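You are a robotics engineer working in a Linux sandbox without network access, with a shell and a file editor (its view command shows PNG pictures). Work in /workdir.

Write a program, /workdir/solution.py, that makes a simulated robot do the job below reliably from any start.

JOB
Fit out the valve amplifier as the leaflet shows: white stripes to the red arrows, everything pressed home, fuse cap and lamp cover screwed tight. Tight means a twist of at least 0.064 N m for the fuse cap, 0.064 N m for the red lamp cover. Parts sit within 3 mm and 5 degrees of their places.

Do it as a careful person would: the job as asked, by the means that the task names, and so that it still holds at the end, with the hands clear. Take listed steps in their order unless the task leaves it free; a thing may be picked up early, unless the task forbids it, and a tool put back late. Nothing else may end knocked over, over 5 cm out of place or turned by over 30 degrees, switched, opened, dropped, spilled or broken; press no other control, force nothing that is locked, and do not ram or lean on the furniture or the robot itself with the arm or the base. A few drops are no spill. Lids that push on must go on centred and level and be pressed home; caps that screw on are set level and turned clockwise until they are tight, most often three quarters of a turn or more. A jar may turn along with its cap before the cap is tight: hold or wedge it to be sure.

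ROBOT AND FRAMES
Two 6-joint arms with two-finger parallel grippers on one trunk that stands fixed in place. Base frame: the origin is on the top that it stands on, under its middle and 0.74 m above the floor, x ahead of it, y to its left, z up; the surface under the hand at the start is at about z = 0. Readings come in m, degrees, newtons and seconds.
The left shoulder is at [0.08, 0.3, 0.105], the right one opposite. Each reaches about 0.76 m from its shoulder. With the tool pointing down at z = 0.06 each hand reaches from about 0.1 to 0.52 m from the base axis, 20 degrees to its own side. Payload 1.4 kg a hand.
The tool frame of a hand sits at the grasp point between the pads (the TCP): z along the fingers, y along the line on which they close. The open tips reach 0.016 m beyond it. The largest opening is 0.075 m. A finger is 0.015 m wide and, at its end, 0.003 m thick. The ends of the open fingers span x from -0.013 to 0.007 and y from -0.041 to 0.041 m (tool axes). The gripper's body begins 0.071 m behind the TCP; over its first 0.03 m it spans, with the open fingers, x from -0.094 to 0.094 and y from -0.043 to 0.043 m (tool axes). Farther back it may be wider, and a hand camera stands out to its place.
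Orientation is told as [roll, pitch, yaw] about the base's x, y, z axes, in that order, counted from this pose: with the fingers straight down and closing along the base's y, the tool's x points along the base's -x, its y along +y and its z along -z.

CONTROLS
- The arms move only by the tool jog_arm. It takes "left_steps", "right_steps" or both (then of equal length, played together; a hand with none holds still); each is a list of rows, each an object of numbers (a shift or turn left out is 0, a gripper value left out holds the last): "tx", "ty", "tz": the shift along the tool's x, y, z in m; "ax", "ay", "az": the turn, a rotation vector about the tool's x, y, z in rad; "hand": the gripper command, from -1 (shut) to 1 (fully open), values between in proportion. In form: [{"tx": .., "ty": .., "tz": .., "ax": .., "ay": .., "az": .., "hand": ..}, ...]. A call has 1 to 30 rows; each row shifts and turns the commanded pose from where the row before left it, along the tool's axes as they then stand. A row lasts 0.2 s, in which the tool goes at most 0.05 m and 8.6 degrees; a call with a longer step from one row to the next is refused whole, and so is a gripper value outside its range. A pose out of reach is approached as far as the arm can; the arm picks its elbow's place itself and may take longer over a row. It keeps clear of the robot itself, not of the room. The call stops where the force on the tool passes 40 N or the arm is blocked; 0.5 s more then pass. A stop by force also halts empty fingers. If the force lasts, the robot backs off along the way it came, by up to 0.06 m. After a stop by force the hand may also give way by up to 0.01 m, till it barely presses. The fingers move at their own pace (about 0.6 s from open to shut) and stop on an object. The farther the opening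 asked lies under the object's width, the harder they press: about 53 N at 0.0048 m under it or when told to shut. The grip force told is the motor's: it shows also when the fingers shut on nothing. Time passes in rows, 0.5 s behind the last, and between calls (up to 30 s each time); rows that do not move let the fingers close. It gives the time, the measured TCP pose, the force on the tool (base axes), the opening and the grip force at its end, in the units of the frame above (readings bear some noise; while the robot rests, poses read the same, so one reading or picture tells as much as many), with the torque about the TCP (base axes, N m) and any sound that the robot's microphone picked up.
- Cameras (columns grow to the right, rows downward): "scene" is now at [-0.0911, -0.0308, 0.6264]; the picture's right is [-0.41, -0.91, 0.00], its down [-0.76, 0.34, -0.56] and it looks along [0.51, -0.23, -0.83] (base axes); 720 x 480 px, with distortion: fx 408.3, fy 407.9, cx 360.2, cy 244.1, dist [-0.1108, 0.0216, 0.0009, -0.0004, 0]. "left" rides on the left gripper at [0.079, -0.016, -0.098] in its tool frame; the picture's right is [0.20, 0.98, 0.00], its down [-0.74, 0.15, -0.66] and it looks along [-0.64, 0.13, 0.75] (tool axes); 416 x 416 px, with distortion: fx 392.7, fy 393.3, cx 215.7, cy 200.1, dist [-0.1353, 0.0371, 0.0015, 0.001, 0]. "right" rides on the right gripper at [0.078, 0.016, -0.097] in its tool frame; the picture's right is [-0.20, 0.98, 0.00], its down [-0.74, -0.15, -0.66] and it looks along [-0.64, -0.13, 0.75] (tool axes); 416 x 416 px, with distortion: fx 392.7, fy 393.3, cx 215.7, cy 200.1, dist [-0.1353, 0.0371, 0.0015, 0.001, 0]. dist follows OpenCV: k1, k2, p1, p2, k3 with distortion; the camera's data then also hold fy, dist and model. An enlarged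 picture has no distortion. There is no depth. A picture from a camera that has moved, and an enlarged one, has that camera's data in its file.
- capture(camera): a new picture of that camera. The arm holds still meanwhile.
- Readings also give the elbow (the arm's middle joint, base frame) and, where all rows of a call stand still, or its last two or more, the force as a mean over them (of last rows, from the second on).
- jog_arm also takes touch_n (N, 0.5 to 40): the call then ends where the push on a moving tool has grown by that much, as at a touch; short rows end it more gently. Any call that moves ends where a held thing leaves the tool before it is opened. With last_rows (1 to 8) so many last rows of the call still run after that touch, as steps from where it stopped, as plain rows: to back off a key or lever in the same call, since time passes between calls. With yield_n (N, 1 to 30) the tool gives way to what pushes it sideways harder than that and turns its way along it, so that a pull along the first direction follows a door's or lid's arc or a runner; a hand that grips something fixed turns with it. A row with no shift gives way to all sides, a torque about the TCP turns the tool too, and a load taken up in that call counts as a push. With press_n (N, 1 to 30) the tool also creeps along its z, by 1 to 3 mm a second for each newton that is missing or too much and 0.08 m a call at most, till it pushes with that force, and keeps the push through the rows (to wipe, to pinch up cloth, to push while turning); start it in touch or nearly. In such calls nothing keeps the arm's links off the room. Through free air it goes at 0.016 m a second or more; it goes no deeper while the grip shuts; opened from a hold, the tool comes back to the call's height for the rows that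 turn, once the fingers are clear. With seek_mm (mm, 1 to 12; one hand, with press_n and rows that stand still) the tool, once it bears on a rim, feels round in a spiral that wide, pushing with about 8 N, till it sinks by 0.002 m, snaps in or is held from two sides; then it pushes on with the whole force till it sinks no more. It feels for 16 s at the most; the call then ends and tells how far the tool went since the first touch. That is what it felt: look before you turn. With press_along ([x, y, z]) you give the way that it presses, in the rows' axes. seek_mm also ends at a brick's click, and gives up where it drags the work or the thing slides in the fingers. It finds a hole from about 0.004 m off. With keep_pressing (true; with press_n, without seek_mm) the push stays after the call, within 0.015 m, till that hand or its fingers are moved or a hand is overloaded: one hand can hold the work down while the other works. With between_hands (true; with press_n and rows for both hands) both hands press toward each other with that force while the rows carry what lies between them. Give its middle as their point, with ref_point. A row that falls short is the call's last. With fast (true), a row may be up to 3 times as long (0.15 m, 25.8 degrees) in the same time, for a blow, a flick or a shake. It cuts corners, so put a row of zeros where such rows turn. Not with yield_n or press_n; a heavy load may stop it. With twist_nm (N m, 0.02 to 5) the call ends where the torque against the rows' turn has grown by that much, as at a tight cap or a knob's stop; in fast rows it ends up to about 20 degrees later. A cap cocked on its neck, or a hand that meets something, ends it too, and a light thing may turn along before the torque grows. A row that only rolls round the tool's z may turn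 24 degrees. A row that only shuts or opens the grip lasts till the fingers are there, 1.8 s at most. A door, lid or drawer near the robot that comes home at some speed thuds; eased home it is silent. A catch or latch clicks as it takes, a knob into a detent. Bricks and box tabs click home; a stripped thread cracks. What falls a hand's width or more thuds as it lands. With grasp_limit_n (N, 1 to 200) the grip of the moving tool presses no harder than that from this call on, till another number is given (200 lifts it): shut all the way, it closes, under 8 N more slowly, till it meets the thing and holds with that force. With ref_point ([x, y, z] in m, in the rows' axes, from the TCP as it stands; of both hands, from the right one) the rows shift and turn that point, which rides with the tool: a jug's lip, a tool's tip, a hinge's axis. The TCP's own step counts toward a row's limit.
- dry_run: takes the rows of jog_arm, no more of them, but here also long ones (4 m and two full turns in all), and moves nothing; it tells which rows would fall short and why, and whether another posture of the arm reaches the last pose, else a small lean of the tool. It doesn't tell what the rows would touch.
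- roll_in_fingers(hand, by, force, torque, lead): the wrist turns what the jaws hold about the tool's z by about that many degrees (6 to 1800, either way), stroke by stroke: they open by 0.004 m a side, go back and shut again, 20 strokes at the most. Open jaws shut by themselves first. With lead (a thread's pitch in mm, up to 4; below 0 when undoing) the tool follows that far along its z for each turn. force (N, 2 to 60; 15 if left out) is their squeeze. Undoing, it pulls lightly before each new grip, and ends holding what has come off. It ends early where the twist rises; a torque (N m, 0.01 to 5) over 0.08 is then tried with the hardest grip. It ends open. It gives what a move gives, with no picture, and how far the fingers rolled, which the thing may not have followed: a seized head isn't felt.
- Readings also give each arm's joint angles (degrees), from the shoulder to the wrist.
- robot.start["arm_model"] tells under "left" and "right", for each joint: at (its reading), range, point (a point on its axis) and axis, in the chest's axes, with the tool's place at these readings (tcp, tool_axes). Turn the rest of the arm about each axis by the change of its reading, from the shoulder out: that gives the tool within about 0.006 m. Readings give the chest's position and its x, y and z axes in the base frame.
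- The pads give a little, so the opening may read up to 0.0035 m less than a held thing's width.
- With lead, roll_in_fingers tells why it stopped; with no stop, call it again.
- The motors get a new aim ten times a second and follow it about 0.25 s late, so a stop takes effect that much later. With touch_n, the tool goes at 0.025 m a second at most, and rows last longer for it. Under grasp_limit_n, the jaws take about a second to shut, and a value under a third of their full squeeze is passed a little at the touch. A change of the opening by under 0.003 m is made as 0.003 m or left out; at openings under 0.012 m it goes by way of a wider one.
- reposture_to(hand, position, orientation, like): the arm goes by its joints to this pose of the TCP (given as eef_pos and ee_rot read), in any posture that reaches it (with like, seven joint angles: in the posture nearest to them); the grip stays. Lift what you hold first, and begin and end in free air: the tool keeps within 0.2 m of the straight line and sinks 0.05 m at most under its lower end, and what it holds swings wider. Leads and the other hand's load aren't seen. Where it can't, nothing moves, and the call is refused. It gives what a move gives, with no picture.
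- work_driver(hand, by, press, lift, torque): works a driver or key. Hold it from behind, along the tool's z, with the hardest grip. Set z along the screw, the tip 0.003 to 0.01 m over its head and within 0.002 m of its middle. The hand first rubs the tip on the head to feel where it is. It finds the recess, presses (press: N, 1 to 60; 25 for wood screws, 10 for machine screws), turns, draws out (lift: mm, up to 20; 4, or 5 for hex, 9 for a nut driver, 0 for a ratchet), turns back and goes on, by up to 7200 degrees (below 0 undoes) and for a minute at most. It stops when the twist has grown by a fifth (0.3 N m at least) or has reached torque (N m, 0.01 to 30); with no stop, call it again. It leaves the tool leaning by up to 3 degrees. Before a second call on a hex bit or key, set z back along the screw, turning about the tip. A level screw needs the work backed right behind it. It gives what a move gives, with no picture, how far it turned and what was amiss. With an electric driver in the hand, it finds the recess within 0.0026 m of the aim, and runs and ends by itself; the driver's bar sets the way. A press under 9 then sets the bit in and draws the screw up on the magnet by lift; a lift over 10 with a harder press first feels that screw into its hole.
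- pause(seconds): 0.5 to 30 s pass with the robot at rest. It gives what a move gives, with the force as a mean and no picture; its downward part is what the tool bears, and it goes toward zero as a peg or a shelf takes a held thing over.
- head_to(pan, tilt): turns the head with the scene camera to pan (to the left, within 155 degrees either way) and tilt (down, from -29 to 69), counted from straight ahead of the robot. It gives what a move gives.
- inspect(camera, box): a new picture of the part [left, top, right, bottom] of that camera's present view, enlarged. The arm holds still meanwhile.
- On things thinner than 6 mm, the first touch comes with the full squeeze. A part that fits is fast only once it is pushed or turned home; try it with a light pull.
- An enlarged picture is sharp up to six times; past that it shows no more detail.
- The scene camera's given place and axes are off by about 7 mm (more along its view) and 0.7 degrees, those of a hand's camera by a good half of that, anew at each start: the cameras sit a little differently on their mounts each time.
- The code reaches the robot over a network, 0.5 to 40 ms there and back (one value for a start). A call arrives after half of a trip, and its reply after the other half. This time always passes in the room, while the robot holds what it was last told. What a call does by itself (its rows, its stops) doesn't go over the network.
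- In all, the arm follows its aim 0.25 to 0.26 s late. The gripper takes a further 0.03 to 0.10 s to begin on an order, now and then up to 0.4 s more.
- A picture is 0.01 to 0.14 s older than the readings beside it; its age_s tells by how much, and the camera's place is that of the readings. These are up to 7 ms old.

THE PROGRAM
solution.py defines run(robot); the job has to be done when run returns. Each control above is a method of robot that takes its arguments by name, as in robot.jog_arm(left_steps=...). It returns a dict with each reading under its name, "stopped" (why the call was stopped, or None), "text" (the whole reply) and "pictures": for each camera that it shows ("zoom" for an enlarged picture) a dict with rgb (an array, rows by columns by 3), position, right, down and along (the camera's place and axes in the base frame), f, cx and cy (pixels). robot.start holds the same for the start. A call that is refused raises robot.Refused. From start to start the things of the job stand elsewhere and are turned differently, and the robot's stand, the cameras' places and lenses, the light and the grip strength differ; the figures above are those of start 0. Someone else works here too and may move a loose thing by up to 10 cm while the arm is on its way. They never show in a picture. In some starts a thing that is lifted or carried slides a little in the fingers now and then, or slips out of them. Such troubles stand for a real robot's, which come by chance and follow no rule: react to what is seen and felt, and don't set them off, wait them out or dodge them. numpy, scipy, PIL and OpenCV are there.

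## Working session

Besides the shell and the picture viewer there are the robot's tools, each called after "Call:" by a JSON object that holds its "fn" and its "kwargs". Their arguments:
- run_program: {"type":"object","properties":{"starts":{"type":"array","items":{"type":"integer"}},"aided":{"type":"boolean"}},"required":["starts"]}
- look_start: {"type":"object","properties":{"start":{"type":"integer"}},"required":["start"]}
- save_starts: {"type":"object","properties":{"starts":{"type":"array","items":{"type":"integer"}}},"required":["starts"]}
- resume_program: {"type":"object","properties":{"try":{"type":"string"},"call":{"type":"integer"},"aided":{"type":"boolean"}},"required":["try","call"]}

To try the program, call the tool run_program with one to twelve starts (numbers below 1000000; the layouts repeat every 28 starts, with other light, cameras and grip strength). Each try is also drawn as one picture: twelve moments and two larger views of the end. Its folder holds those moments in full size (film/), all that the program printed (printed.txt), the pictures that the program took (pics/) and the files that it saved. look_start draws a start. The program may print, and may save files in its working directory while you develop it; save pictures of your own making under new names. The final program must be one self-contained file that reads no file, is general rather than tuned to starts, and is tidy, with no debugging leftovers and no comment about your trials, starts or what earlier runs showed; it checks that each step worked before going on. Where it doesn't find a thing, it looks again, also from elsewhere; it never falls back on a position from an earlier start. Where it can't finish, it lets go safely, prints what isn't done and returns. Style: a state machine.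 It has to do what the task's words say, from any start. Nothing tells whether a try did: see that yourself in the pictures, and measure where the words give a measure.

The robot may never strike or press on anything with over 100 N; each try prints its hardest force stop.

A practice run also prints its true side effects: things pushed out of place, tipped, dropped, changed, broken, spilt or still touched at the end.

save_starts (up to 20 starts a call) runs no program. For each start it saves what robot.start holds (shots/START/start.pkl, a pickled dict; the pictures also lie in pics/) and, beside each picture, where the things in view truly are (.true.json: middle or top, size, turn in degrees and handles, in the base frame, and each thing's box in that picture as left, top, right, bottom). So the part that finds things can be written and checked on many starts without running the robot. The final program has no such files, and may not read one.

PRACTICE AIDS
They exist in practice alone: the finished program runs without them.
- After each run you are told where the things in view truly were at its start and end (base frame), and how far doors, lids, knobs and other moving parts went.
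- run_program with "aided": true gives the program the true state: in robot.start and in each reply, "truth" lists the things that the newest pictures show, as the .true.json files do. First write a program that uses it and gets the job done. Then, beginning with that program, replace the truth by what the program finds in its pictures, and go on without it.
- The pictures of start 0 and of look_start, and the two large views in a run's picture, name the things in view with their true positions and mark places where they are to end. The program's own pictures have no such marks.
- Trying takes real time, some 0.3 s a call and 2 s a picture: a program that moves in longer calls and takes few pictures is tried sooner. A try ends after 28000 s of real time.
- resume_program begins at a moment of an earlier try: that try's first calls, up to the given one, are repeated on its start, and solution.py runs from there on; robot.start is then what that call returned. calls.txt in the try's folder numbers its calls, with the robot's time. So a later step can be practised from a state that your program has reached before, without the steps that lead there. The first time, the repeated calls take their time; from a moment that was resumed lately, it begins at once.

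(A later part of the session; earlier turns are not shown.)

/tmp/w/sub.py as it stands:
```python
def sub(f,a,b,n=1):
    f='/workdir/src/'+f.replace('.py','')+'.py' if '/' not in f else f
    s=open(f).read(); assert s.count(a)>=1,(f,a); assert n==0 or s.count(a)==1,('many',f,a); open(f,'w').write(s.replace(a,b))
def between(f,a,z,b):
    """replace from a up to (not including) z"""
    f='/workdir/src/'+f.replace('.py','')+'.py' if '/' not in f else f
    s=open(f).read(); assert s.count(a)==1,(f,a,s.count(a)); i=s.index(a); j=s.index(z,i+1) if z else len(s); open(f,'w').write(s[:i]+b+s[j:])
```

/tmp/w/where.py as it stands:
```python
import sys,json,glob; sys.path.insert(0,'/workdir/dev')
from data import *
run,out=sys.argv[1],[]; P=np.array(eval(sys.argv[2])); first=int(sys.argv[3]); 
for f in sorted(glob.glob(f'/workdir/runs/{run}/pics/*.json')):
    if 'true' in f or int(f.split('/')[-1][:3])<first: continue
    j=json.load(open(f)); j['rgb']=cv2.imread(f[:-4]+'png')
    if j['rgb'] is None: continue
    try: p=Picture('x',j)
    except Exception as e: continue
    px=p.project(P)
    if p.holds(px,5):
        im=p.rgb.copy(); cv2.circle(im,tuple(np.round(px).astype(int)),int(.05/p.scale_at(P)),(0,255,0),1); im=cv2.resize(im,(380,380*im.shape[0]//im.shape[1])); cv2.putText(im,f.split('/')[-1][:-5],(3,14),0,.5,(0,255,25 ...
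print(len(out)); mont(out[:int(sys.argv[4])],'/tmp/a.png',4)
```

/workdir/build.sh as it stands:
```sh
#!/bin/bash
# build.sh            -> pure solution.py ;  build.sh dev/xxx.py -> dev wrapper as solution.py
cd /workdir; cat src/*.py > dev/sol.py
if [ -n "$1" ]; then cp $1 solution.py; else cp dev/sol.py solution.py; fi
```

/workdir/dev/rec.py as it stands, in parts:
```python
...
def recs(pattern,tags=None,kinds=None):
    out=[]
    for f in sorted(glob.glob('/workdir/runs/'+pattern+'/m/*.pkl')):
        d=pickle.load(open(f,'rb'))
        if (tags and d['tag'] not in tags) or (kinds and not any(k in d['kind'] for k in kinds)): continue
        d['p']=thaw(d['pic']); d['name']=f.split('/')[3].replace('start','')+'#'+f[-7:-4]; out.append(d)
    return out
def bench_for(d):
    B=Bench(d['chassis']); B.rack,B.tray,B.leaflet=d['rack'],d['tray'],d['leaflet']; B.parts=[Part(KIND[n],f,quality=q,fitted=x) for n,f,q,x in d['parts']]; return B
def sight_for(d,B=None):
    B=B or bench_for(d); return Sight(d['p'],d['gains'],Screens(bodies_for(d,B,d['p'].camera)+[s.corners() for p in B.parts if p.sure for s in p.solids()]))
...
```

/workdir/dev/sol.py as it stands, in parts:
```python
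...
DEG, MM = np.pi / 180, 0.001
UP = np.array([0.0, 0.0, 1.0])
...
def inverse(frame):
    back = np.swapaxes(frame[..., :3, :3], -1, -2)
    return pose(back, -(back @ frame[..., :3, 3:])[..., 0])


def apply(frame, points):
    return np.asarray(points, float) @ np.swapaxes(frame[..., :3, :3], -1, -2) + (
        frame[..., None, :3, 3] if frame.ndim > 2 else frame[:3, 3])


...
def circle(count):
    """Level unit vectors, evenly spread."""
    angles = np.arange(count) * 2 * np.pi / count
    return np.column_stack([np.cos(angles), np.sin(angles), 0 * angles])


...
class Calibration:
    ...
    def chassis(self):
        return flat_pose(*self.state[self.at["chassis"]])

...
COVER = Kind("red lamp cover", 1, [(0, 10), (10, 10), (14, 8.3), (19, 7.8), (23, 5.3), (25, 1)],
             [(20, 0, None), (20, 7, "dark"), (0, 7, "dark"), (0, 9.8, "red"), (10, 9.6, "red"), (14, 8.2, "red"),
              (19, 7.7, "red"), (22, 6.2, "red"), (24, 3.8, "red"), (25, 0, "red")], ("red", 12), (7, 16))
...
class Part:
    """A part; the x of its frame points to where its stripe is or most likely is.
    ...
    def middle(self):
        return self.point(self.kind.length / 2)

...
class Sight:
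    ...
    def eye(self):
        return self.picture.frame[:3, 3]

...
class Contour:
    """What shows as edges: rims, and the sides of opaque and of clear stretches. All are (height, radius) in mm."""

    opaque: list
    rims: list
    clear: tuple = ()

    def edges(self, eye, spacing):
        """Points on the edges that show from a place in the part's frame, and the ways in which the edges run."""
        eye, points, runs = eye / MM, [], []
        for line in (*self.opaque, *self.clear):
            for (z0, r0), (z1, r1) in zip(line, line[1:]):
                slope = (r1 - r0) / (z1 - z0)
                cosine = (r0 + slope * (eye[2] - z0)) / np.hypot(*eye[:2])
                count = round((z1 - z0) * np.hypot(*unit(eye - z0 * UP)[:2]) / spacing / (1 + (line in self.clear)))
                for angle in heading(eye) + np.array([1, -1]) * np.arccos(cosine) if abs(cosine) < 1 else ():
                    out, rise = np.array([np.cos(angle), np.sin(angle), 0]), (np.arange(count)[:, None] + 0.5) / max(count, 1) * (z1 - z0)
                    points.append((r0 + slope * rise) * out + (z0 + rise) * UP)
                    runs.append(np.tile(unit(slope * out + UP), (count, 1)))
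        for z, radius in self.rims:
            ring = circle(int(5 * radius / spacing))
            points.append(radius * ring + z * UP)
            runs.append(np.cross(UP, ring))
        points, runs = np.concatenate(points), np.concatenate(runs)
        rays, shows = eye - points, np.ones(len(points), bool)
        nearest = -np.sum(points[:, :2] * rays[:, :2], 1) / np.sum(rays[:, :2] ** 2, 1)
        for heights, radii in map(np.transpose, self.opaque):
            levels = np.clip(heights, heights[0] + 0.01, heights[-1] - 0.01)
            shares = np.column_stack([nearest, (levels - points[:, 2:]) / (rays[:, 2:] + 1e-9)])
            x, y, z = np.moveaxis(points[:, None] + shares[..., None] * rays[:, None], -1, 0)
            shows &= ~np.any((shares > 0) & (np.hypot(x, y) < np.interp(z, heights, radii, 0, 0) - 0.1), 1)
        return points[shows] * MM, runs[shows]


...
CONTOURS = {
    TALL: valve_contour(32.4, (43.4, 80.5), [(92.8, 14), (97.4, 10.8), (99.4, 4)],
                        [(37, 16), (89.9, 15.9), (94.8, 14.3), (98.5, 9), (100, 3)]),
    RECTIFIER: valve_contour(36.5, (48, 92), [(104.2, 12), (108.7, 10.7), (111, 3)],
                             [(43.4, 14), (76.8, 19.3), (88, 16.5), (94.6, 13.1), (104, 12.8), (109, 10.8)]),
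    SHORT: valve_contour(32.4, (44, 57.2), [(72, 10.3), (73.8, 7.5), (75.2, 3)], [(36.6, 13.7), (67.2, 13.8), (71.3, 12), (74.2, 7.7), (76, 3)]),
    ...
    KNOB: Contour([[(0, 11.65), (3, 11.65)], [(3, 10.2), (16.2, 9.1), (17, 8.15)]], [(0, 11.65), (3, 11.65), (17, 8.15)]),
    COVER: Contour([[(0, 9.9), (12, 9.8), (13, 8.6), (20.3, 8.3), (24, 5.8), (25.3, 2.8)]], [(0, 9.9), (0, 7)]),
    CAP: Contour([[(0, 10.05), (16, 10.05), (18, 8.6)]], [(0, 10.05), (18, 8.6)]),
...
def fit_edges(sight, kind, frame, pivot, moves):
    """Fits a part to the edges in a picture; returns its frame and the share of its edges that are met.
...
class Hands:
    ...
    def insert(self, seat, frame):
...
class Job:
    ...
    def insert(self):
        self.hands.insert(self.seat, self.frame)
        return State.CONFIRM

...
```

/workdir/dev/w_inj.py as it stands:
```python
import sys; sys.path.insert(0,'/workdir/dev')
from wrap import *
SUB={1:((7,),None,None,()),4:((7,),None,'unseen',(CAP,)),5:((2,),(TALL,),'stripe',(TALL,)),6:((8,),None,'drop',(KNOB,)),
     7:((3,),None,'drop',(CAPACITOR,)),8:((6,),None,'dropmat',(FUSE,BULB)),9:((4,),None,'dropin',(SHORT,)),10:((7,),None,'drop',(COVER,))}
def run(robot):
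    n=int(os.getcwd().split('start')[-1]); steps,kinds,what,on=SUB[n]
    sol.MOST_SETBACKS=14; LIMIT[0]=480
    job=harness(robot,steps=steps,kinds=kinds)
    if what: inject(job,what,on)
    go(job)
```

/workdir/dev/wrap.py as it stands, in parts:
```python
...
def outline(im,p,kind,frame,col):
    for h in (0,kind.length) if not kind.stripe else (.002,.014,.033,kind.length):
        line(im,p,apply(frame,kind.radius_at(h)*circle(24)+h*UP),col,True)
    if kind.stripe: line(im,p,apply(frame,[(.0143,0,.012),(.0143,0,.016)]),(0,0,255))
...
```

View /tmp/a.png

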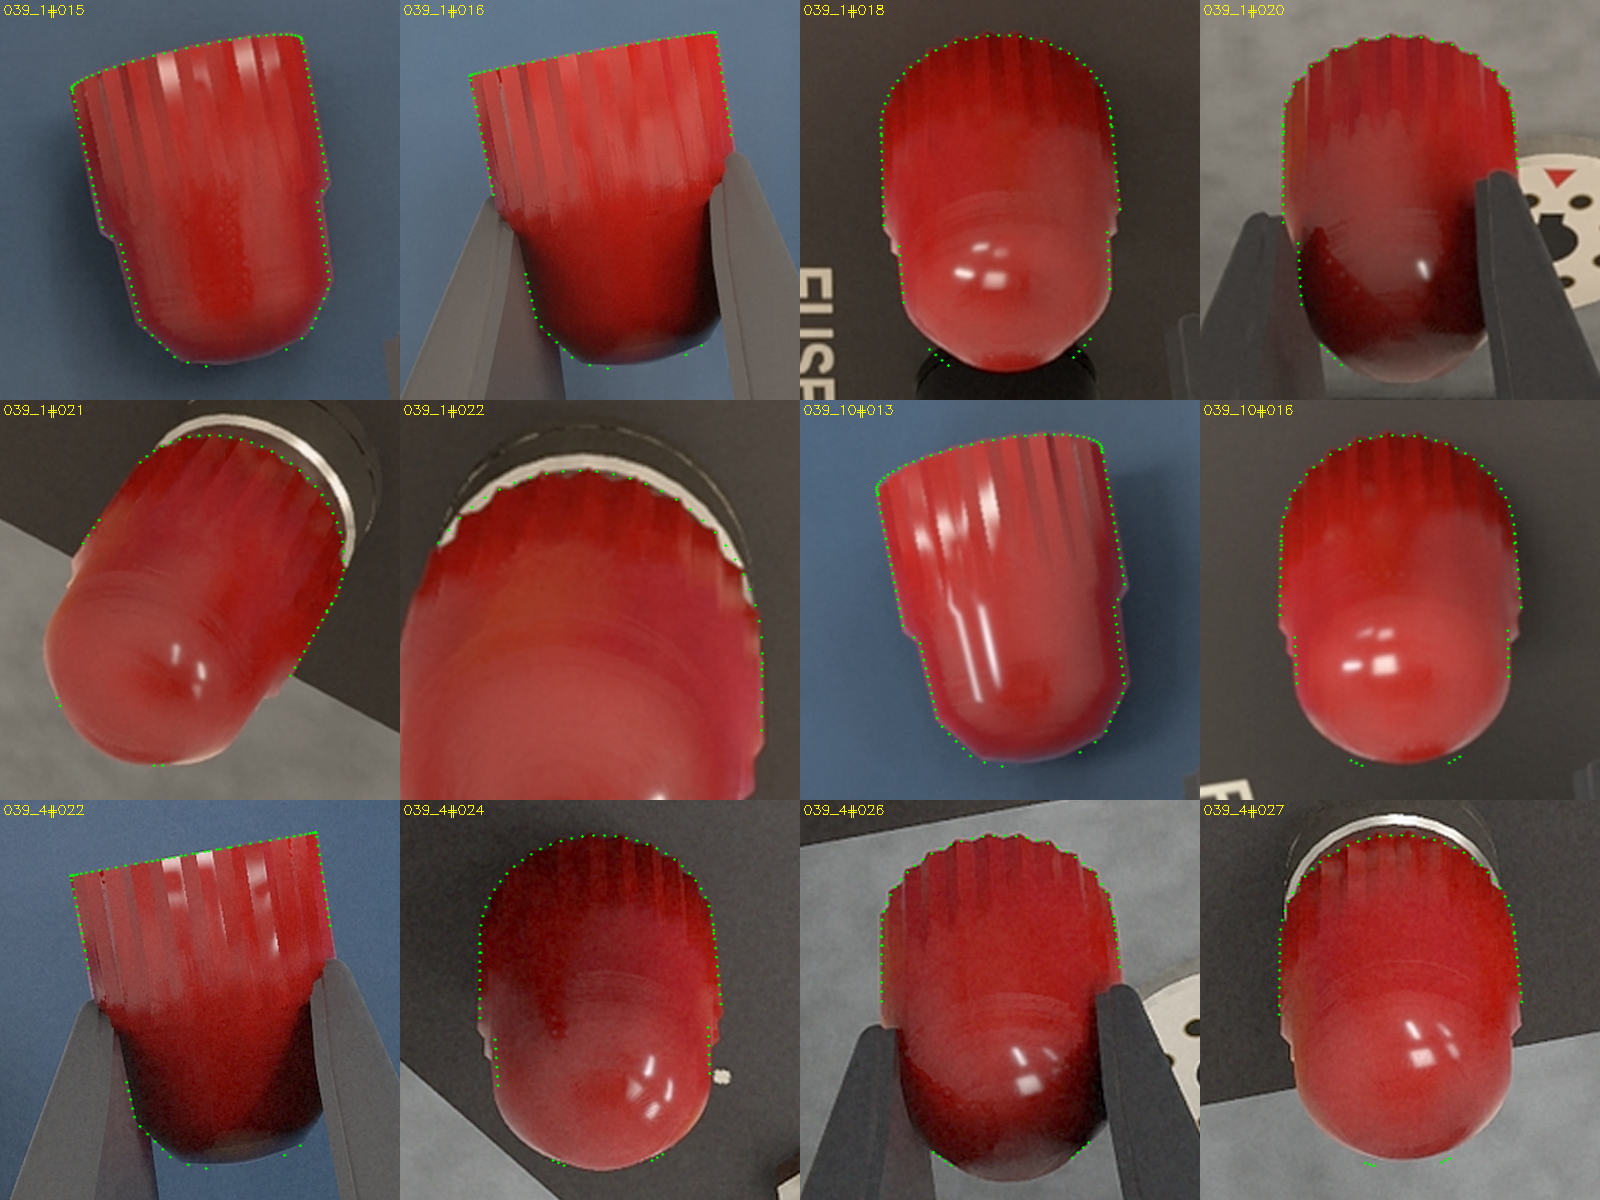

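```bash
cd /tmp/w; export OMP_NUM_THREADS=1 OPENBLAS_NUM_THREADS=1; python3 - <<'E'
from sub import *
sub('65_edges','''    """What shows as edges: rims, and the sides of opaque and of clear stretches. All are (height, radius) in mm."""

    opaque: list
    rims: list
    clear: tuple = ()
''','''    """What shows as edges: rims, the sides of opaque and of clear stretches, and bends where they form the outline.

    All are (height, radius) in mm; a bend is given as its number in the first opaque stretch.
    """

    opaque: list
    rims: list
    clear: tuple = ()
    bends: tuple = ()
''')
sub('65_edges','''        for z, radius in self.rims:
            ring = circle(int(5 * radius / spacing))
            points.append(radius * ring + z * UP)
            runs.append(np.cross(UP, ring))
''','''        for (z, radius), bend in [(rim, 0) for rim in self.rims] + [(self.opaque[0][bend], bend) for bend in self.bends]:
            ring = circle(int(5 * radius / spacing))
            if bend:
                below, above = (ring @ eye - radius - (r - radius) / (h - z) * (eye[2] - z) for h, r in self.opaque[0][bend - 1:bend + 2:2])
                ring = ring[below * above < 0]
            points.append(radius * ring + z * UP)
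            runs.append(np.cross(UP, ring))
''')
E
cd /workdir; ./build.sh dev/w_inj.py; cat > /tmp/w/cov3.py <<'E'
import sys; sys.path.insert(0,'/workdir/dev')
from rec import *
from scipy.optimize import minimize
R=[d for d in recs('03[49]*',None,['cover']) if not d['p'].distortion.any()]
R=[d for d in R if d['name'] not in('039_10#021','039_10#018','039_1#022')]
R=[d for i,d in enumerate(R) if d['tag']!='hand' or i%3==0]
for d in R: d['s']=sight_for(d)
print(len(R))
def known(d):
    z=Part(COVER,d['frame']).middle[2]*1000
    if d['tag']=='confirm' and d['name'] not in('034_4#187','034_4#188'): return 79.
    if d['tag']=='check' and 66.5<z<72 and d['frame'][2,2]>.9: return 68.
def ev(c,show=False):
    CONTOURS[COVER]=c; m=[];e=[]
    for d in R:
        part=Part(COVER,d['frame']); f,met=fit_edges(d['s'],COVER,d['frame'],part.middle,np.diag([.002,.002,.002,1.5*DEG,1.5*DEG,1.5*DEG])); m.append(met); d['f']=f
        if known(d): e.append(Part(COVER,f).middle[2]*1000-known(d))
    if show: print('met %.3f'%np.mean(m),'min %.2f'%np.min(m),'z err',np.array(e),'mean %.2f'%np.mean(e))
    return np.mean(m),np.mean(e)
def mk(x): return Contour([[(0,x[0]),(x[1],x[0]),(x[1]+.8,x[2]),(x[3],x[4]),(x[5],x[6]),(x[7],.5)]],[(0,x[8]),(0,7)],bends=(1,3,4))
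if __name__=='__main__':
    ev(CONTOURS[COVER],True)
    x=np.array([10.05,12,8.8,20.4,8.65,24,5.8,25.3,10.]); ev(mk(x),True)
    def cost(x): m,e=ev(mk(x)); return -m+.03*abs(e)
    best=cost(x)
    for rnd,st in enumerate((1,.6,.35)):
        for i,s in enumerate([.1,.4,.12,.4,.12,.3,.4,.3,.1]):
            for sg in (1,-1):
                ok=False
                while True:
                    y=x.copy(); y[i]+=sg*s*st; c=cost(y)
                    if c<best-2e-4: x,best,ok=y,c,True
                    else: break
                if ok: break
        print(x.round(2).tolist()); ev(mk(x),True)
E
timeout 550 python3 /tmp/w/cov3.py
```

```text
51
met 0.722 min 0.00 z err [2.9 2.3 0.5 0.3 1.6 0.7 0.4 0.5 3.  2.2 2.4 2.  1.7 1.8] mean 1.60
met 0.739 min 0.00 z err [ 0.8  1.1  0.5 -1.  -0.8 -0.2 -0.4 -0.4 -0.4  0.6 -0.2 -0.8  1.8  1.4] mean 0.16
[10.05, 12.0, 9.16, 20.0, 8.65, 24.0, 5.8, 25.6, 10.0]
met 0.771 min 0.00 z err [ 0.9  1.   0.5 -1.6 -0.8 -0.2 -0.4 -0.4 -0.6  0.6 -0.4 -0.9  1.6  1.6] mean 0.07
[10.05, 11.76, 9.16, 20.0, 8.65, 24.0, 5.8, 25.6, 10.0]
met 0.774 min 0.00 z err [ 0.9  1.   0.3 -1.2 -0.8 -0.2 -0.1 -0.3 -0.5  0.5 -0.4 -0.8  1.6  1.8] mean 0.13
[10.05, 11.76, 9.16, 20.0, 8.65, 24.0, 5.8, 25.6, 10.0]
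met 0.774 min 0.00 z err [ 0.9  1.   0.3 -1.2 -0.8 -0.2 -0.1 -0.3 -0.5  0.5 -0.4 -0.8  1.6  1.8] mean 0.13
```

```bash
cd /tmp/w; python3 - <<'E'
from sub import *
sub('65_edges','''    COVER: Contour([[(0, 9.9), (12, 9.8), (13, 8.6), (20.3, 8.3), (24, 5.8), (25.3, 2.8)]], [(0, 9.9), (0, 7)]),''','''    COVER: Contour([[(0, 10.05), (11.8, 10.05), (12.6, 9.15), (20, 8.65), (24, 5.8), (25.6, 0.5)]], [(0, 10), (0, 7)], bends=(1, 3, 4)),''')
E
cd /workdir; ./build.sh dev/w_inj.py; cat dev/w_inj.py; grep -v "hover miss\|twist" runs/039_start10/log.txt | cut -c1-190 | awk '$1>=95'
```

```text
import sys; sys.path.insert(0,'/workdir/dev')
from wrap import *
SUB={1:((7,),None,None,()),4:((7,),None,'unseen',(CAP,)),5:((2,),(TALL,),'stripe',(TALL,)),6:((8,),None,'drop',(KNOB,)),
     7:((3,),None,'drop',(CAPACITOR,)),8:((6,),None,'dropmat',(FUSE,BULB)),9:((4,),None,'dropin',(SHORT,)),10:((7,),None,'drop',(COVER,))}
def run(robot):
    n=int(os.getcwd().split('start')[-1]); steps,kinds,what,on=SUB[n]
    sol.MOST_SETBACKS=14; LIMIT[0]=480
    job=harness(robot,steps=steps,kinds=kinds)
    if what: inject(job,what,on)
    go(job)
  96 carry cpu 0.2 -> lay [-229.7 -398.2   10.9] toolz [-59.6   0.9 -80.3]
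  96    inhand #5 q 0.89 reg 0 stripe 0 d [ 0.  -0.8 -0. ] [-0.6  0.1 -0. ] foot [-230.2 -396.2   30.3] 
 101    settled in 5.4 s [-1.1 -0.   4.9]
 104 set_down cpu 0.3 
 104 choose cpu 1.3 === fuse cap at [ 208.3 -264.2    8.6] stands 1 may_seat 1 cost 0.7 right
 109    check #6 q 0.83 moved [ 3.5 -2.8 -2.3] stripe 0 or 1 
 112    check #7 q 0.66 moved [-1.2 -0.2  2.9] stripe 0 or 1 
 112    level 0.2 -> [-0.   0.  -0.2]
 112 approach cpu 1.0 
 115    take w 18.8 miss [-0.6  0.9 -0.9] F [-2.   0.1 -0.3] toolz [ 27.1  -8.5 -95.9] lean 16
 116    inhand #8 q 0.77 reg 0 stripe 0 d [0.  0.2 0.9] [ 0.1 -0.2 -0. ] foot [ 201.1 -264.6   29.1] 
 116 grasp cpu 0.3 
 119 carry cpu 0.2 -> SEAT [-63.7 -86.   78. ] toolz [ 23.8 -12.7 -96.3]
 119    inhand #9 q 0.78 reg 13 stripe 0 d [-0.2  0.1  0.1] [-0.1 -0.1  0. ] foot [-60.2 -87.8 110.2] 
 119    holder [-63.8 -85.8  55.5] d [-0.1  0.2  0. ]
 130    stir 3.1 from [-63.9 -86.1  79.6] F [ 0.6 -1.2  5.2]
 137    push 8.0 foot [-62.5 -87.6  76.7] F [-0.7  1.6  4.2]
 137    lower -> True foot [-62.5 -87.6  76.7] aim [-63.8 -85.8  78. ]
 140 insert cpu 0.4 
 140    CONFIRM #10 fuse cap q 0.59 d [ 0.9 -0.6 -0.6] tilt 0.4  
 140 confirm cpu 0.3 
 140 choose cpu 0.0 
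 143    CONFIRM #11 fuse cap q 0.58 d [ 0.6  0.2 -0.5] tilt 0.8  
 216 screw cpu 0.8 
 216 choose cpu 1.1 === red lamp cover at [-242.2 -398.2    9.8] stands 0 may_seat 1 cost 2.8 right
 220    check #12 q 0.56 moved [-2.4  0.3  1. ] stripe 0 or 1 
 225    check #13 q 0.60 moved [-1.1  1.8  2.3] stripe 0 or 1 
 225    level 3.7 -> [ 0.   0.  -2.9]
 225 approach cpu 1.1 
 228    take w 15.4 miss [ 0.6 -0.4  1.5] F [-0.6  0.3  1.1] toolz [ 62.    1.6 -78.5] lean 55
 229    inhand #14 q 0.81 reg 0 stripe 0 d [-0.1 -0.3 -0.2] [-0.4  0.5 -0. ] foot [-252.5 -396.2   35.8] 
 229 grasp cpu 0.2 
 235 carry cpu 1.3 -> stand [-66.  -45.   55.5] toolz [ 70.6 -40.  -58.5]
 235    inhand #15 q 0.84 reg 11 stripe 0 d [-0.  -0.4 -0.3] [0.2 0.3 0. ] foot [-64.8 -45.7  77.4] 
 240 set_down cpu 0.3 
 240 choose cpu 1.2 === red lamp cover at [-66. -45.  68.] stands 1 may_seat 1 cost 0.5 right
 244    check #16 q 0.66 moved [4.4 2.1 2.8] stripe 0 or 1 
 244    level 2.8 -> [-0.  -0.  -2.3]
 244 approach cpu 0.3 
 247    take w 15.4 miss [ 0.6 -0.4  0.6] F [-1.1 -0.1  1.1] toolz [  0.2 -14.9 -98.9] lean 8
 248    inhand #17 q 0.72 reg 12 stripe 0 d [-0.9 -1.1 -1.2] [-0.6  1.3 -0. ] foot [-59.7 -41.6  89.7] 
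 248 grasp cpu 0.3 
 251 carry cpu 0.2 -> SEAT [ -63.7 -148.    66. ] toolz [ 10.3  -5.8 -99.3]
 251 INJECT drop
 255 TROUBLE in insert : the red lamp cover has slipped out of the fingers
 257 recover cpu 0.0 
 259    CONFIRM #18 red lamp cover q 0.35 d [ 0.4 -0.2 -3. ] tilt 1.4  
 259 TROUBLE in look_again : the red lamp cover does not show in its seat
 259    GIVE UP red lamp cover [ -63.7 -148.    78.5]
 259 recover cpu 0.0 
 262 search cpu 2.8 [('blue capacitor', 1), ('red lamp cover', 1), ('tall valve', 1)] unseen 788
 266 search cpu 1.5 [('blue capacitor', 1), ('tall valve', 1)] unseen 628
 266 search cpu 0.0 [('blue capacitor', 1), ('tall valve', 1)] unseen 628
 266 choose cpu 1.2 === red lamp cover at [ -61.8 -120.4   65.8] stands 0 may_seat 1 cost 3.2 right
 270    check #19 q 0.79 moved [-0.   0.2  0.3] stripe 0 or 1 
 270    GIVE UP pilot bulb [-134.9 -196.1   12.5]
 278    check #20 q 0.65 moved [-0.1 -0.4 -0.1] stripe 0 or 1 
 278    level 0.7 -> [-0.  -0.  -0.6]
 278 approach cpu 2.8 
 281    take w 17.6 miss [-2.6 -0.7  0.1] F [3.7 1.3 0.6] toolz [ -0.1 -57.1 -82.1] lean 60
 282    inhand #21 q 0.80 reg 0 stripe 0 d [-0.   1.2 -0.6] [0.8 1.8 0. ] foot [ -72.3 -127.9   71.7] 
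 282 grasp cpu 0.3 
 287    ! jog_arm stopped in row 17 (right hand): the held thing left the tool; the commanded pose is now the measured one
 287 TROUBLE in carry : the right arm has stopped: stopped in row 17 (right hand): the held thing left the tool; the commanded pose is now the measured one
 287    GIVE UP red lamp cover [-78.5 -89.3 108. ]
 289 recover cpu 0.0 
 294 search cpu 2.3 [('blue capacitor', 1), ('red lamp cover', 1), ('tall valve', 1)] unseen 668
 298 search cpu 1.4 [('blue capacitor', 1), ('red lamp cover', 1), ('tall valve', 1)] unseen 564
 302 search cpu 1.8 [('red lamp cover', 1)] unseen 467
 309 search cpu 0.5 [('red lamp cover', 1)] unseen 416
 311 search cpu 0.5 [('red lamp cover', 1)] unseen 391
 313 search cpu 1.2 [('red lamp cover', 1)] unseen 373
 320 search cpu 0.7 [('red lamp cover', 1)] unseen 350
 326 search cpu 0.5 [('red lamp cover', 1)] unseen 327
 331 search cpu 0.6 [('red lamp cover', 1)] unseen 319
 334 search cpu 0.7 [('red lamp cover', 1)] unseen 269
 340 search cpu 0.9 [('red lamp cover', 1)] unseen 219
 342 search cpu 0.9 [('red lamp cover', 1)] unseen 126
 345 search cpu 0.6 [('red lamp cover', 1)] unseen 122
 345 search cpu 0.0 [('red lamp cover', 1)] unseen 122
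 345 choose cpu 0.0 
 357    rack scene n 8 True el 56 d [-0.6  0.4] 0.4 cam moved [1.  0.2 1.2] [ 0.  -0.1 -0. ]
 357 survey cpu 4.5 [('red lamp cover', 1)] unseen 1134
 363 search cpu 0.8 [('red lamp cover', 1)] unseen 889
 368 search cpu 0.5 [('red lamp cover', 1)] unseen 847
 370    GIVE UP valve shield [  63.4 -189.7   73.3]
 370 search cpu 3.2 [('red lamp cover', 1)] unseen 806
 375 search cpu 1.4 [('red lamp cover', 1)] unseen 720
 382 search cpu 1.2 [('red lamp cover', 1)] unseen 616
 389 search cpu 0.6 [('red lamp cover', 1)] unseen 577
 391 search cpu 0.6 [('red lamp cover', 1)] unseen 544
 394 search cpu 0.7 [('red lamp cover', 1)] unseen 517
 401 search cpu 0.8 [('red lamp cover', 1)] unseen 494
 407 search cpu 0.5 [('red lamp cover', 1)] unseen 466
 412 search cpu 0.5 [('red lamp cover', 1)] unseen 442
 415 search cpu 0.6 [('red lamp cover', 1)] unseen 393
 419 search cpu 1.0 [('red lamp cover', 1)] unseen 359
 425 search cpu 1.0 [('red lamp cover', 1)] unseen 285
 429 search cpu 0.5 [('red lamp cover', 1)] unseen 272
 431 search cpu 0.8 [('red lamp cover', 1)] unseen 262
 437 search cpu 0.6 [('red lamp cover', 1)] unseen 258
 440 search cpu 0.6 [('red lamp cover', 1)] unseen 221
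 440 search cpu 0.2 [('red lamp cover', 1)] unseen 170
 440 choose cpu 0.0 
 451    rack scene n 8 True el 56 d [-0.3  0.4] 0.4 cam moved [1.  0.2 1.2] [ 0.  -0.1 -0. ]
 451 survey cpu 4.2 [('red lamp cover', 1)] unseen 1135
 457 search cpu 0.7 [('red lamp cover', 1)] unseen 894
 462 search cpu 0.5 [('red lamp cover', 1)] unseen 853
 466 search cpu 0.9 [('red lamp cover', 1)] unseen 750
 468 search cpu 0.9 [('red lamp cover', 1)] unseen 685
 470 search cpu 0.6 [('red lamp cover', 1)] unseen 648
 473 search cpu 0.6 [('red lamp cover', 1)] unseen 620
 475 search cpu 0.6 [('red lamp cover', 1)] unseen 577
 478 search cpu 0.6 [('red lamp cover', 1)] unseen 555
 482 search cpu 0.5 [('red lamp cover', 1)] unseen 524
 488 search cpu 0.8 [('red lamp cover', 1)] unseen 501
 494 search cpu 0.5 [('red lamp cover', 1)] unseen 477
 499 search cpu 0.7 [('red lamp cover', 1)] unseen 463
 502 search cpu 0.6 [('red lamp cover', 1)] unseen 457
 504 search cpu 0.5 [('red lamp cover', 1)] unseen 451
 510 search cpu 0.9 [('red lamp cover', 1)] unseen 373
 517 search cpu 0.7 [('red lamp cover', 1)] unseen 363
 522 search cpu 0.7 [('red lamp cover', 1)] unseen 327
 528 search cpu 0.5 [('red lamp cover', 1)] unseen 312
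 534 search cpu 0.9 [('red lamp cover', 1)] unseen 271
 542 search cpu 0.9 [('red lamp cover', 1)] unseen 210
 542 search cpu 0.1 [('red lamp cover', 1)] unseen 200
 542 TIME LIMIT
 546 finish cpu 0.0 
 546 END real 790 cpu 102
```

```bash
cd /workdir; export OMP_NUM_THREADS=1 OPENBLAS_NUM_THREADS=1; cat > /tmp/w/f4.py <<'E'
import sys; sys.path.insert(0,'/workdir/dev')
from rec import *
for d in recs('039_start10'):
    B=bench_for(d); b=[p for p in B.parts if p.kind is BULB]
    print(d['name'],[ (apply(inverse(B.chassis),p.middle)*1000,p.stands,round(p.quality,2)) for p in b], b and b[0].middle*1000, {s:np.round(d['joints'][s]/DEG).astype(int).tolist() for s in ['right']})
print(B.chassis[:3,3])
E
python3 /tmp/w/f4.py; ls runs/039_start10; head -30 runs/039_start10/printed.txt; awk '$1<96' runs/039_start10/log.txt | cut -c1-170
```

```text
039_10#001 [(array([-134.9, -196.1,   12.5]), np.True_, 0.83)] [ 208.  -373.2   12.5] {'right': [4, -46, 101, 20, 94, -1]}
039_10#002 [(array([-134.9, -196.1,   12.5]), np.True_, 0.83)] [ 208.  -373.2   12.5] {'right': [-28, -9, 134, 73, 87, 66]}
039_10#003 [(array([-134.9, -196.1,   12.5]), np.True_, 0.83)] [ 208.  -373.2   12.5] {'right': [-41, 1, 134, 73, 74, 33]}
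039_10#004 [(array([-134.9, -196.1,   12.5]), np.True_, 0.83)] [ 208.  -373.2   12.5] {'right': [-43, 4, 134, 72, 72, 29]}
039_10#005 [(array([-134.9, -196.1,   12.5]), np.True_, 0.83)] [ 208.  -373.2   12.5] {'right': [-58, 25, 108, 69, 120, -51]}
039_10#006 [(array([-134.9, -196.1,   12.5]), np.True_, 0.83)] [ 208.  -373.2   12.5] {'right': [-19, 22, 85, 51, 91, -92]}
039_10#007 [(array([-134.9, -196.1,   12.5]), np.True_, 0.83)] [ 208.  -373.2   12.5] {'right': [-16, 50, 48, 65, 90, -1]}
039_10#008 [(array([-134.9, -196.1,   12.5]), np.True_, 0.83)] [ 208.  -373.2   12.5] {'right': [-16, 52, 46, 67, 90, -1]}
039_10#009 [(array([-134.9, -196.1,   12.5]), np.True_, 0.83)] [ 208.  -373.2   12.5] {'right': [10, -15, 115, 68, 99, 39]}
039_10#010 [(array([-134.9, -196.1,   12.5]), np.True_, 0.83)] [ 208.  -373.2   12.5] {'right': [12, -17, 116, 69, 100, 41]}
039_10#011 [(array([-134.9, -196.1,   12.5]), np.True_, 0.83)] [ 208.  -373.2   12.5] {'right': [14, -2, 105, 77, 90, -22]}
039_10#012 [(array([-134.9, -196.1,   12.5]), np.True_, 0.83)] [ 208.  -373.2   12.5] {'right': [-69, -8, 114, 71, 99, 12]}
039_10#013 [(array([-134.9, -196.1,   12.5]), np.True_, 0.83)] [ 208.  -373.2   12.5] {'right': [-116, 21, 114, 65, 57, 57]}
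039_10#014 [(array([-134.9, -196.1,   12.5]), np.True_, 0.83)] [ 208.  -373.2   12.5] {'right': [-116, 22, 113, 66, 56, 57]}
039_10#015 [(array([-134.9, -196.1,   12.5]), np.True_, 0.83)] [ 208.  -373.2   12.5] {'right': [51, -25, 137, 54, 143, 74]}
039_10#016 [(array([-134.9, -196.1,   12.5]), np.True_, 0.83)] [ 208.  -373.2   12.5] {'right': [17, -9, 113, 78, 98, 105]}
039_10#017 [(array([-134.9, -196.1,   12.5]), np.True_, 0.83)] [ 208.  -373.2   12.5] {'right': [16, -8, 112, 78, 98, 105]}
039_10#018 [(array([-134.9, -196.1,   12.5]), np.True_, 0.83)] [ 208.  -373.2   12.5] {'right': [-19, -36, 118, 80, 76, 33]}
039_10#019 [(array([-134.9, -196.1,   12.5]), np.True_, 0.83)] [ 208.  -373.2   12.5] {'right': [-23, -41, 126, 73, 67, 94]}
039_10#020 [(array([-149.9, -201.3,    3.9]), np.False_, 0.58)] [ 192.9 -378.4    3.9] {'right': [33, 6, 114, 80, 118, -51]}
039_10#021 [(array([-149.9, -201.3,    3.9]), np.False_, 0.58)] [ 192.9 -378.4    3.9] {'right': [33, 9, 118, 75, 115, -50]}
[ 0.3 -0.2  0. ]
calls.txt
film
film.png
log.txt
m
pics
printed.txt
solution.py
insert: the red lamp cover has slipped out of the fingers
look_again: the red lamp cover does not show in its seat
carry: the right arm has stopped: stopped in row 17 (right hand): the held thing left the tool; the commanded pose is now the measured one
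Not done: step 7, a red lamp cover.
  40 prepare cpu 2.1 
  48    rack scene n 8 True el 56 d [-0.5  0.5] 0.3 cam moved [1.  0.2 1.2] [ 0.  -0.1 -0. ]
  48 survey cpu 21.3 [('blue capacitor', 1), ('cream knob', 2), ('valve shield', 1), ('tall valve', 1)] unseen 835
  48 search cpu 0.0 [('blue capacitor', 1), ('cream knob', 2), ('valve shield', 1), ('tall valve', 1)] unseen 835
  48 choose cpu 1.0 === red lamp cover at [-163.4 -122.7    9.5] stands 0 may_seat 0 cost 5.8 right
  73    check #1 q 0.87 moved [-0.2 -2.7  0.5] stripe 0 or 1 
  80    check #2 q 0.74 moved [-1.1  2.4  0.7] stripe 0 or 1 
  80    level 1.0 -> [-0.   0.  -0.8]
  84    check #3 q 0.74 moved [-0.7 -1.1  0.5] stripe 0 or 1 
  84    level 0.5 -> [-0.   0.  -0.4]
  84 approach cpu 5.9 
  90    take w 17.9 miss [-1.4  1.  -0.5] F [ 2.3 -1.8  0. ] toolz [-13.1  54.5 -82.8] lean 128
  92    inhand #4 q 0.86 reg 0 stripe 0 d [-0.7 -2.   1.9] [2.1 0.2 0. ] foot [-156.5 -150.9   37.1] 
  92 grasp cpu 0.2 
```

```bash
cd /workdir; export OMP_NUM_THREADS=1 OPENBLAS_NUM_THREADS=1; rm -f /tmp/a.png; python3 /tmp/w/where.py 039_start10 "(.208,-.373,.012)" 30 20
```

```text
44
```

View /tmp/a.png

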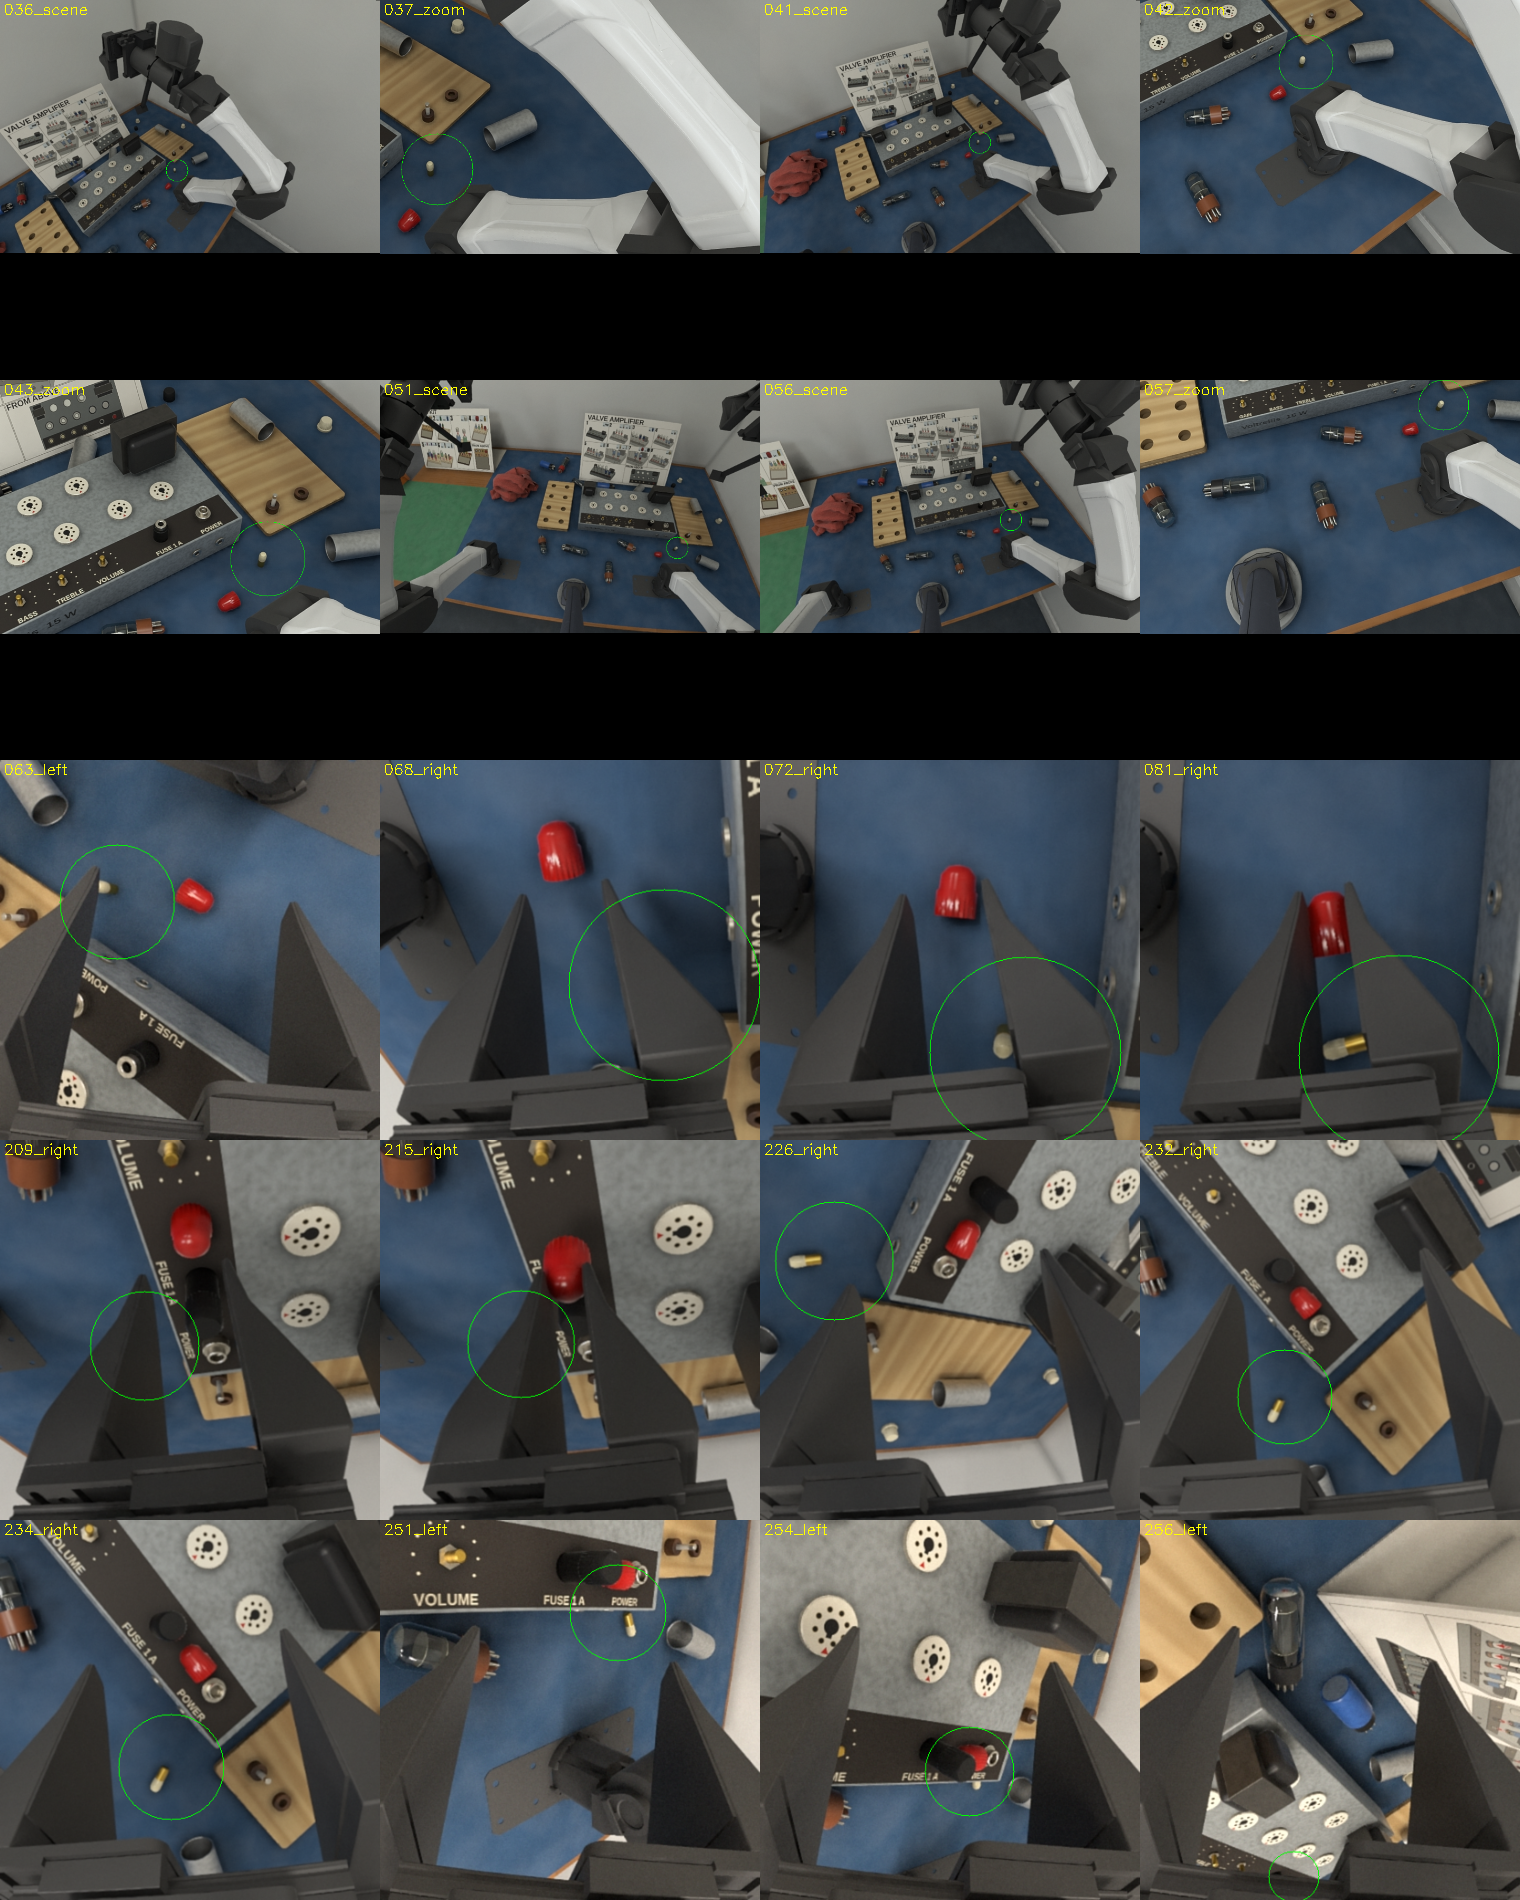

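```bash
cd /workdir; export OMP_NUM_THREADS=1 OPENBLAS_NUM_THREADS=1; sed -n '/def camera_model/,/def take_in_rack/p' src/20_calibration.py; sed -n 15,27p src/20_calibration.py; cat runs/039_start10/pics/234_right.json | head -c 600; sed -n '220,240p' runs/039_start10/calls.txt | cut -c1-120
```

```text
    def camera_model(self, picture):
        """The camera's true pose as a function of the filter's state."""
        side = picture.camera
        if side == "scene":
            return lambda state: picture.told @ from_step(state[self.at["scene mount"]] + state[self.at["scene passing"]])
        read = joints_for(side, picture.told @ inverse(self.nominal_mount[side]))
        torques = gravity_torques(side, read)
        return lambda state: tool_pose(side, read + self.joint_errors(side, torques, state)) @ self.mount(side, state)

    def locate(self, picture):
        picture.frame = self.camera_model(picture)(self.state)

    def fitted(self, picture, camera, points, pixels, noise):
        """State, covariance and pixel misses after taking in where points show; camera gives its pose among them for a state."""
        used = np.concatenate([index for name, index in self.at.items() if name.startswith((picture.camera, "chassis", "rack"))])
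        state, weights = self.state.copy(), np.ones(len(points))
        for turn in range(4):
            frame = camera(state)
            if turn < 2:
                moves = np.zeros((6, len(state)))
                moves[:, used] = step_between(frame, np.array([camera(state + 1e-5 * e) for e in np.eye(len(state))[used]])).T / 1e-5
            expected, pixel_slopes = slopes(lambda step: picture.project(points, frame @ from_step(step)), np.zeros(6))
            misses = np.linalg.norm(pixels - expected, axis=1)
            if turn:
                weights = 1 / (1 + (misses / (2.5 * noise)) ** 2) ** 2
            scale = (np.sqrt(weights) / noise)[:, None]
            rows, triangle = np.linalg.qr((pixel_slopes * scale[..., None]).reshape(-1, 6))
            measure = triangle @ moves
            gain = np.linalg.solve(measure @ self.covariance @ measure.T + np.eye(len(measure)), measure @ self.covariance).T
            state = self.state + gain @ (rows.T @ ((pixels - expected) * scale).ravel() + measure @ (state - self.state))
        covariance = self.covariance - gain @ measure @ self.covariance
        return state, (covariance + covariance.T) / 2, misses

    def take_in(self, picture, screens, reach=None):
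        """Refines the calibration from a picture of the chassis; returns how many marks agree."""
        camera = self.camera_model(picture)

        def over_chassis(state):
            return inverse(flat_pose(*state[self.at["chassis"]])) @ camera(state)

        self.locate(picture)
        chassis, count = self.chassis, 0
        scale = picture.scale_at(chassis[:3, 3] + UP * DECK_Z)
        for search in ([reach, 0.004] if reach else []):
            points, pixels = chassis_marks(picture, chassis, screens, search)
            if len(points) < 2:
                break
            state = self.fitted(picture, over_chassis, points, pixels, max(0.0008 / scale, 0.5))[0]
            picture.frame, chassis = camera(state), flat_pose(*state[self.at["chassis"]])
        points, pixels = chassis_marks(picture, chassis, screens)
        if len(points) >= 5:
            noise = max(0.00015 / scale, 0.35)
            state, covariance, misses = self.fitted(picture, over_chassis, points, pixels, noise)
            count = int(np.sum(misses < 2.5 * noise))
            if count >= max(5, 0.6 * len(points)):
                self.state, self.covariance = state, covariance
            else:
                count = 0
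        self.locate(picture)
        return count

    def take_in_rack(self, picture, rack, holes, pixels, doubt):
class Picture:
    """A picture with its lens and the best known pose of its camera."""

    def __init__(self, camera, data):
        self.camera, self.rgb = camera, np.asarray(data["rgb"])
        self.size = np.array(self.rgb.shape[1::-1])
        self.focal = np.array([data["f"], data.get("fy", data["f"])])
        self.centre = np.array([data["cx"], data["cy"]])
        self.distortion = np.asarray(data.get("dist", np.zeros(5)), float)
        left, _, right = np.linalg.svd(np.column_stack([data["right"], data["down"], data["along"]]))
        self.told = pose(left @ right, data["position"])
        self.frame = self.told

{"position": [0.2421, -0.2253, 0.3085], "right": [0.7694, -0.5746, 0.2792], "down": [-0.6353, -0.7336, 0.2411], "along": [0.0663, -0.3628, -0.9295], "f": 392.7, "cx": 215.7, "cy": 200.1, "fy": 393.3, "dist": [-0.1353, 0.0371, 0.0015, 0.001, 0], "model": "radial", "age_s": 0.036}220 291.6 s jog_arm
221 294.3 s jog_arm
222 294.4 s capture
223 297.9 s jog_arm
224 297.9 s capture
225 301.7 s jog_arm
226 301.8 s capture
227 306.1 s jog_arm
228 308.7 s jog_arm
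229 308.7 s capture
230 310.8 s jog_arm
231 310.8 s capture
232 313.1 s jog_arm
233 313.1 s capture
234 317.1 s jog_arm
235 319.9 s jog_arm
236 319.9 s capture
237 323.3 s jog_arm
238 326.1 s jog_arm
239 326.1 s capture
240 331.1 s jog_arm
```

```bash
cd /workdir; export OMP_NUM_THREADS=1 OPENBLAS_NUM_THREADS=1; rm -f /tmp/a.png; python3 /tmp/w/where.py 039_start10 "(.275,-.298,.065)" 257 16
```

```text
24
```

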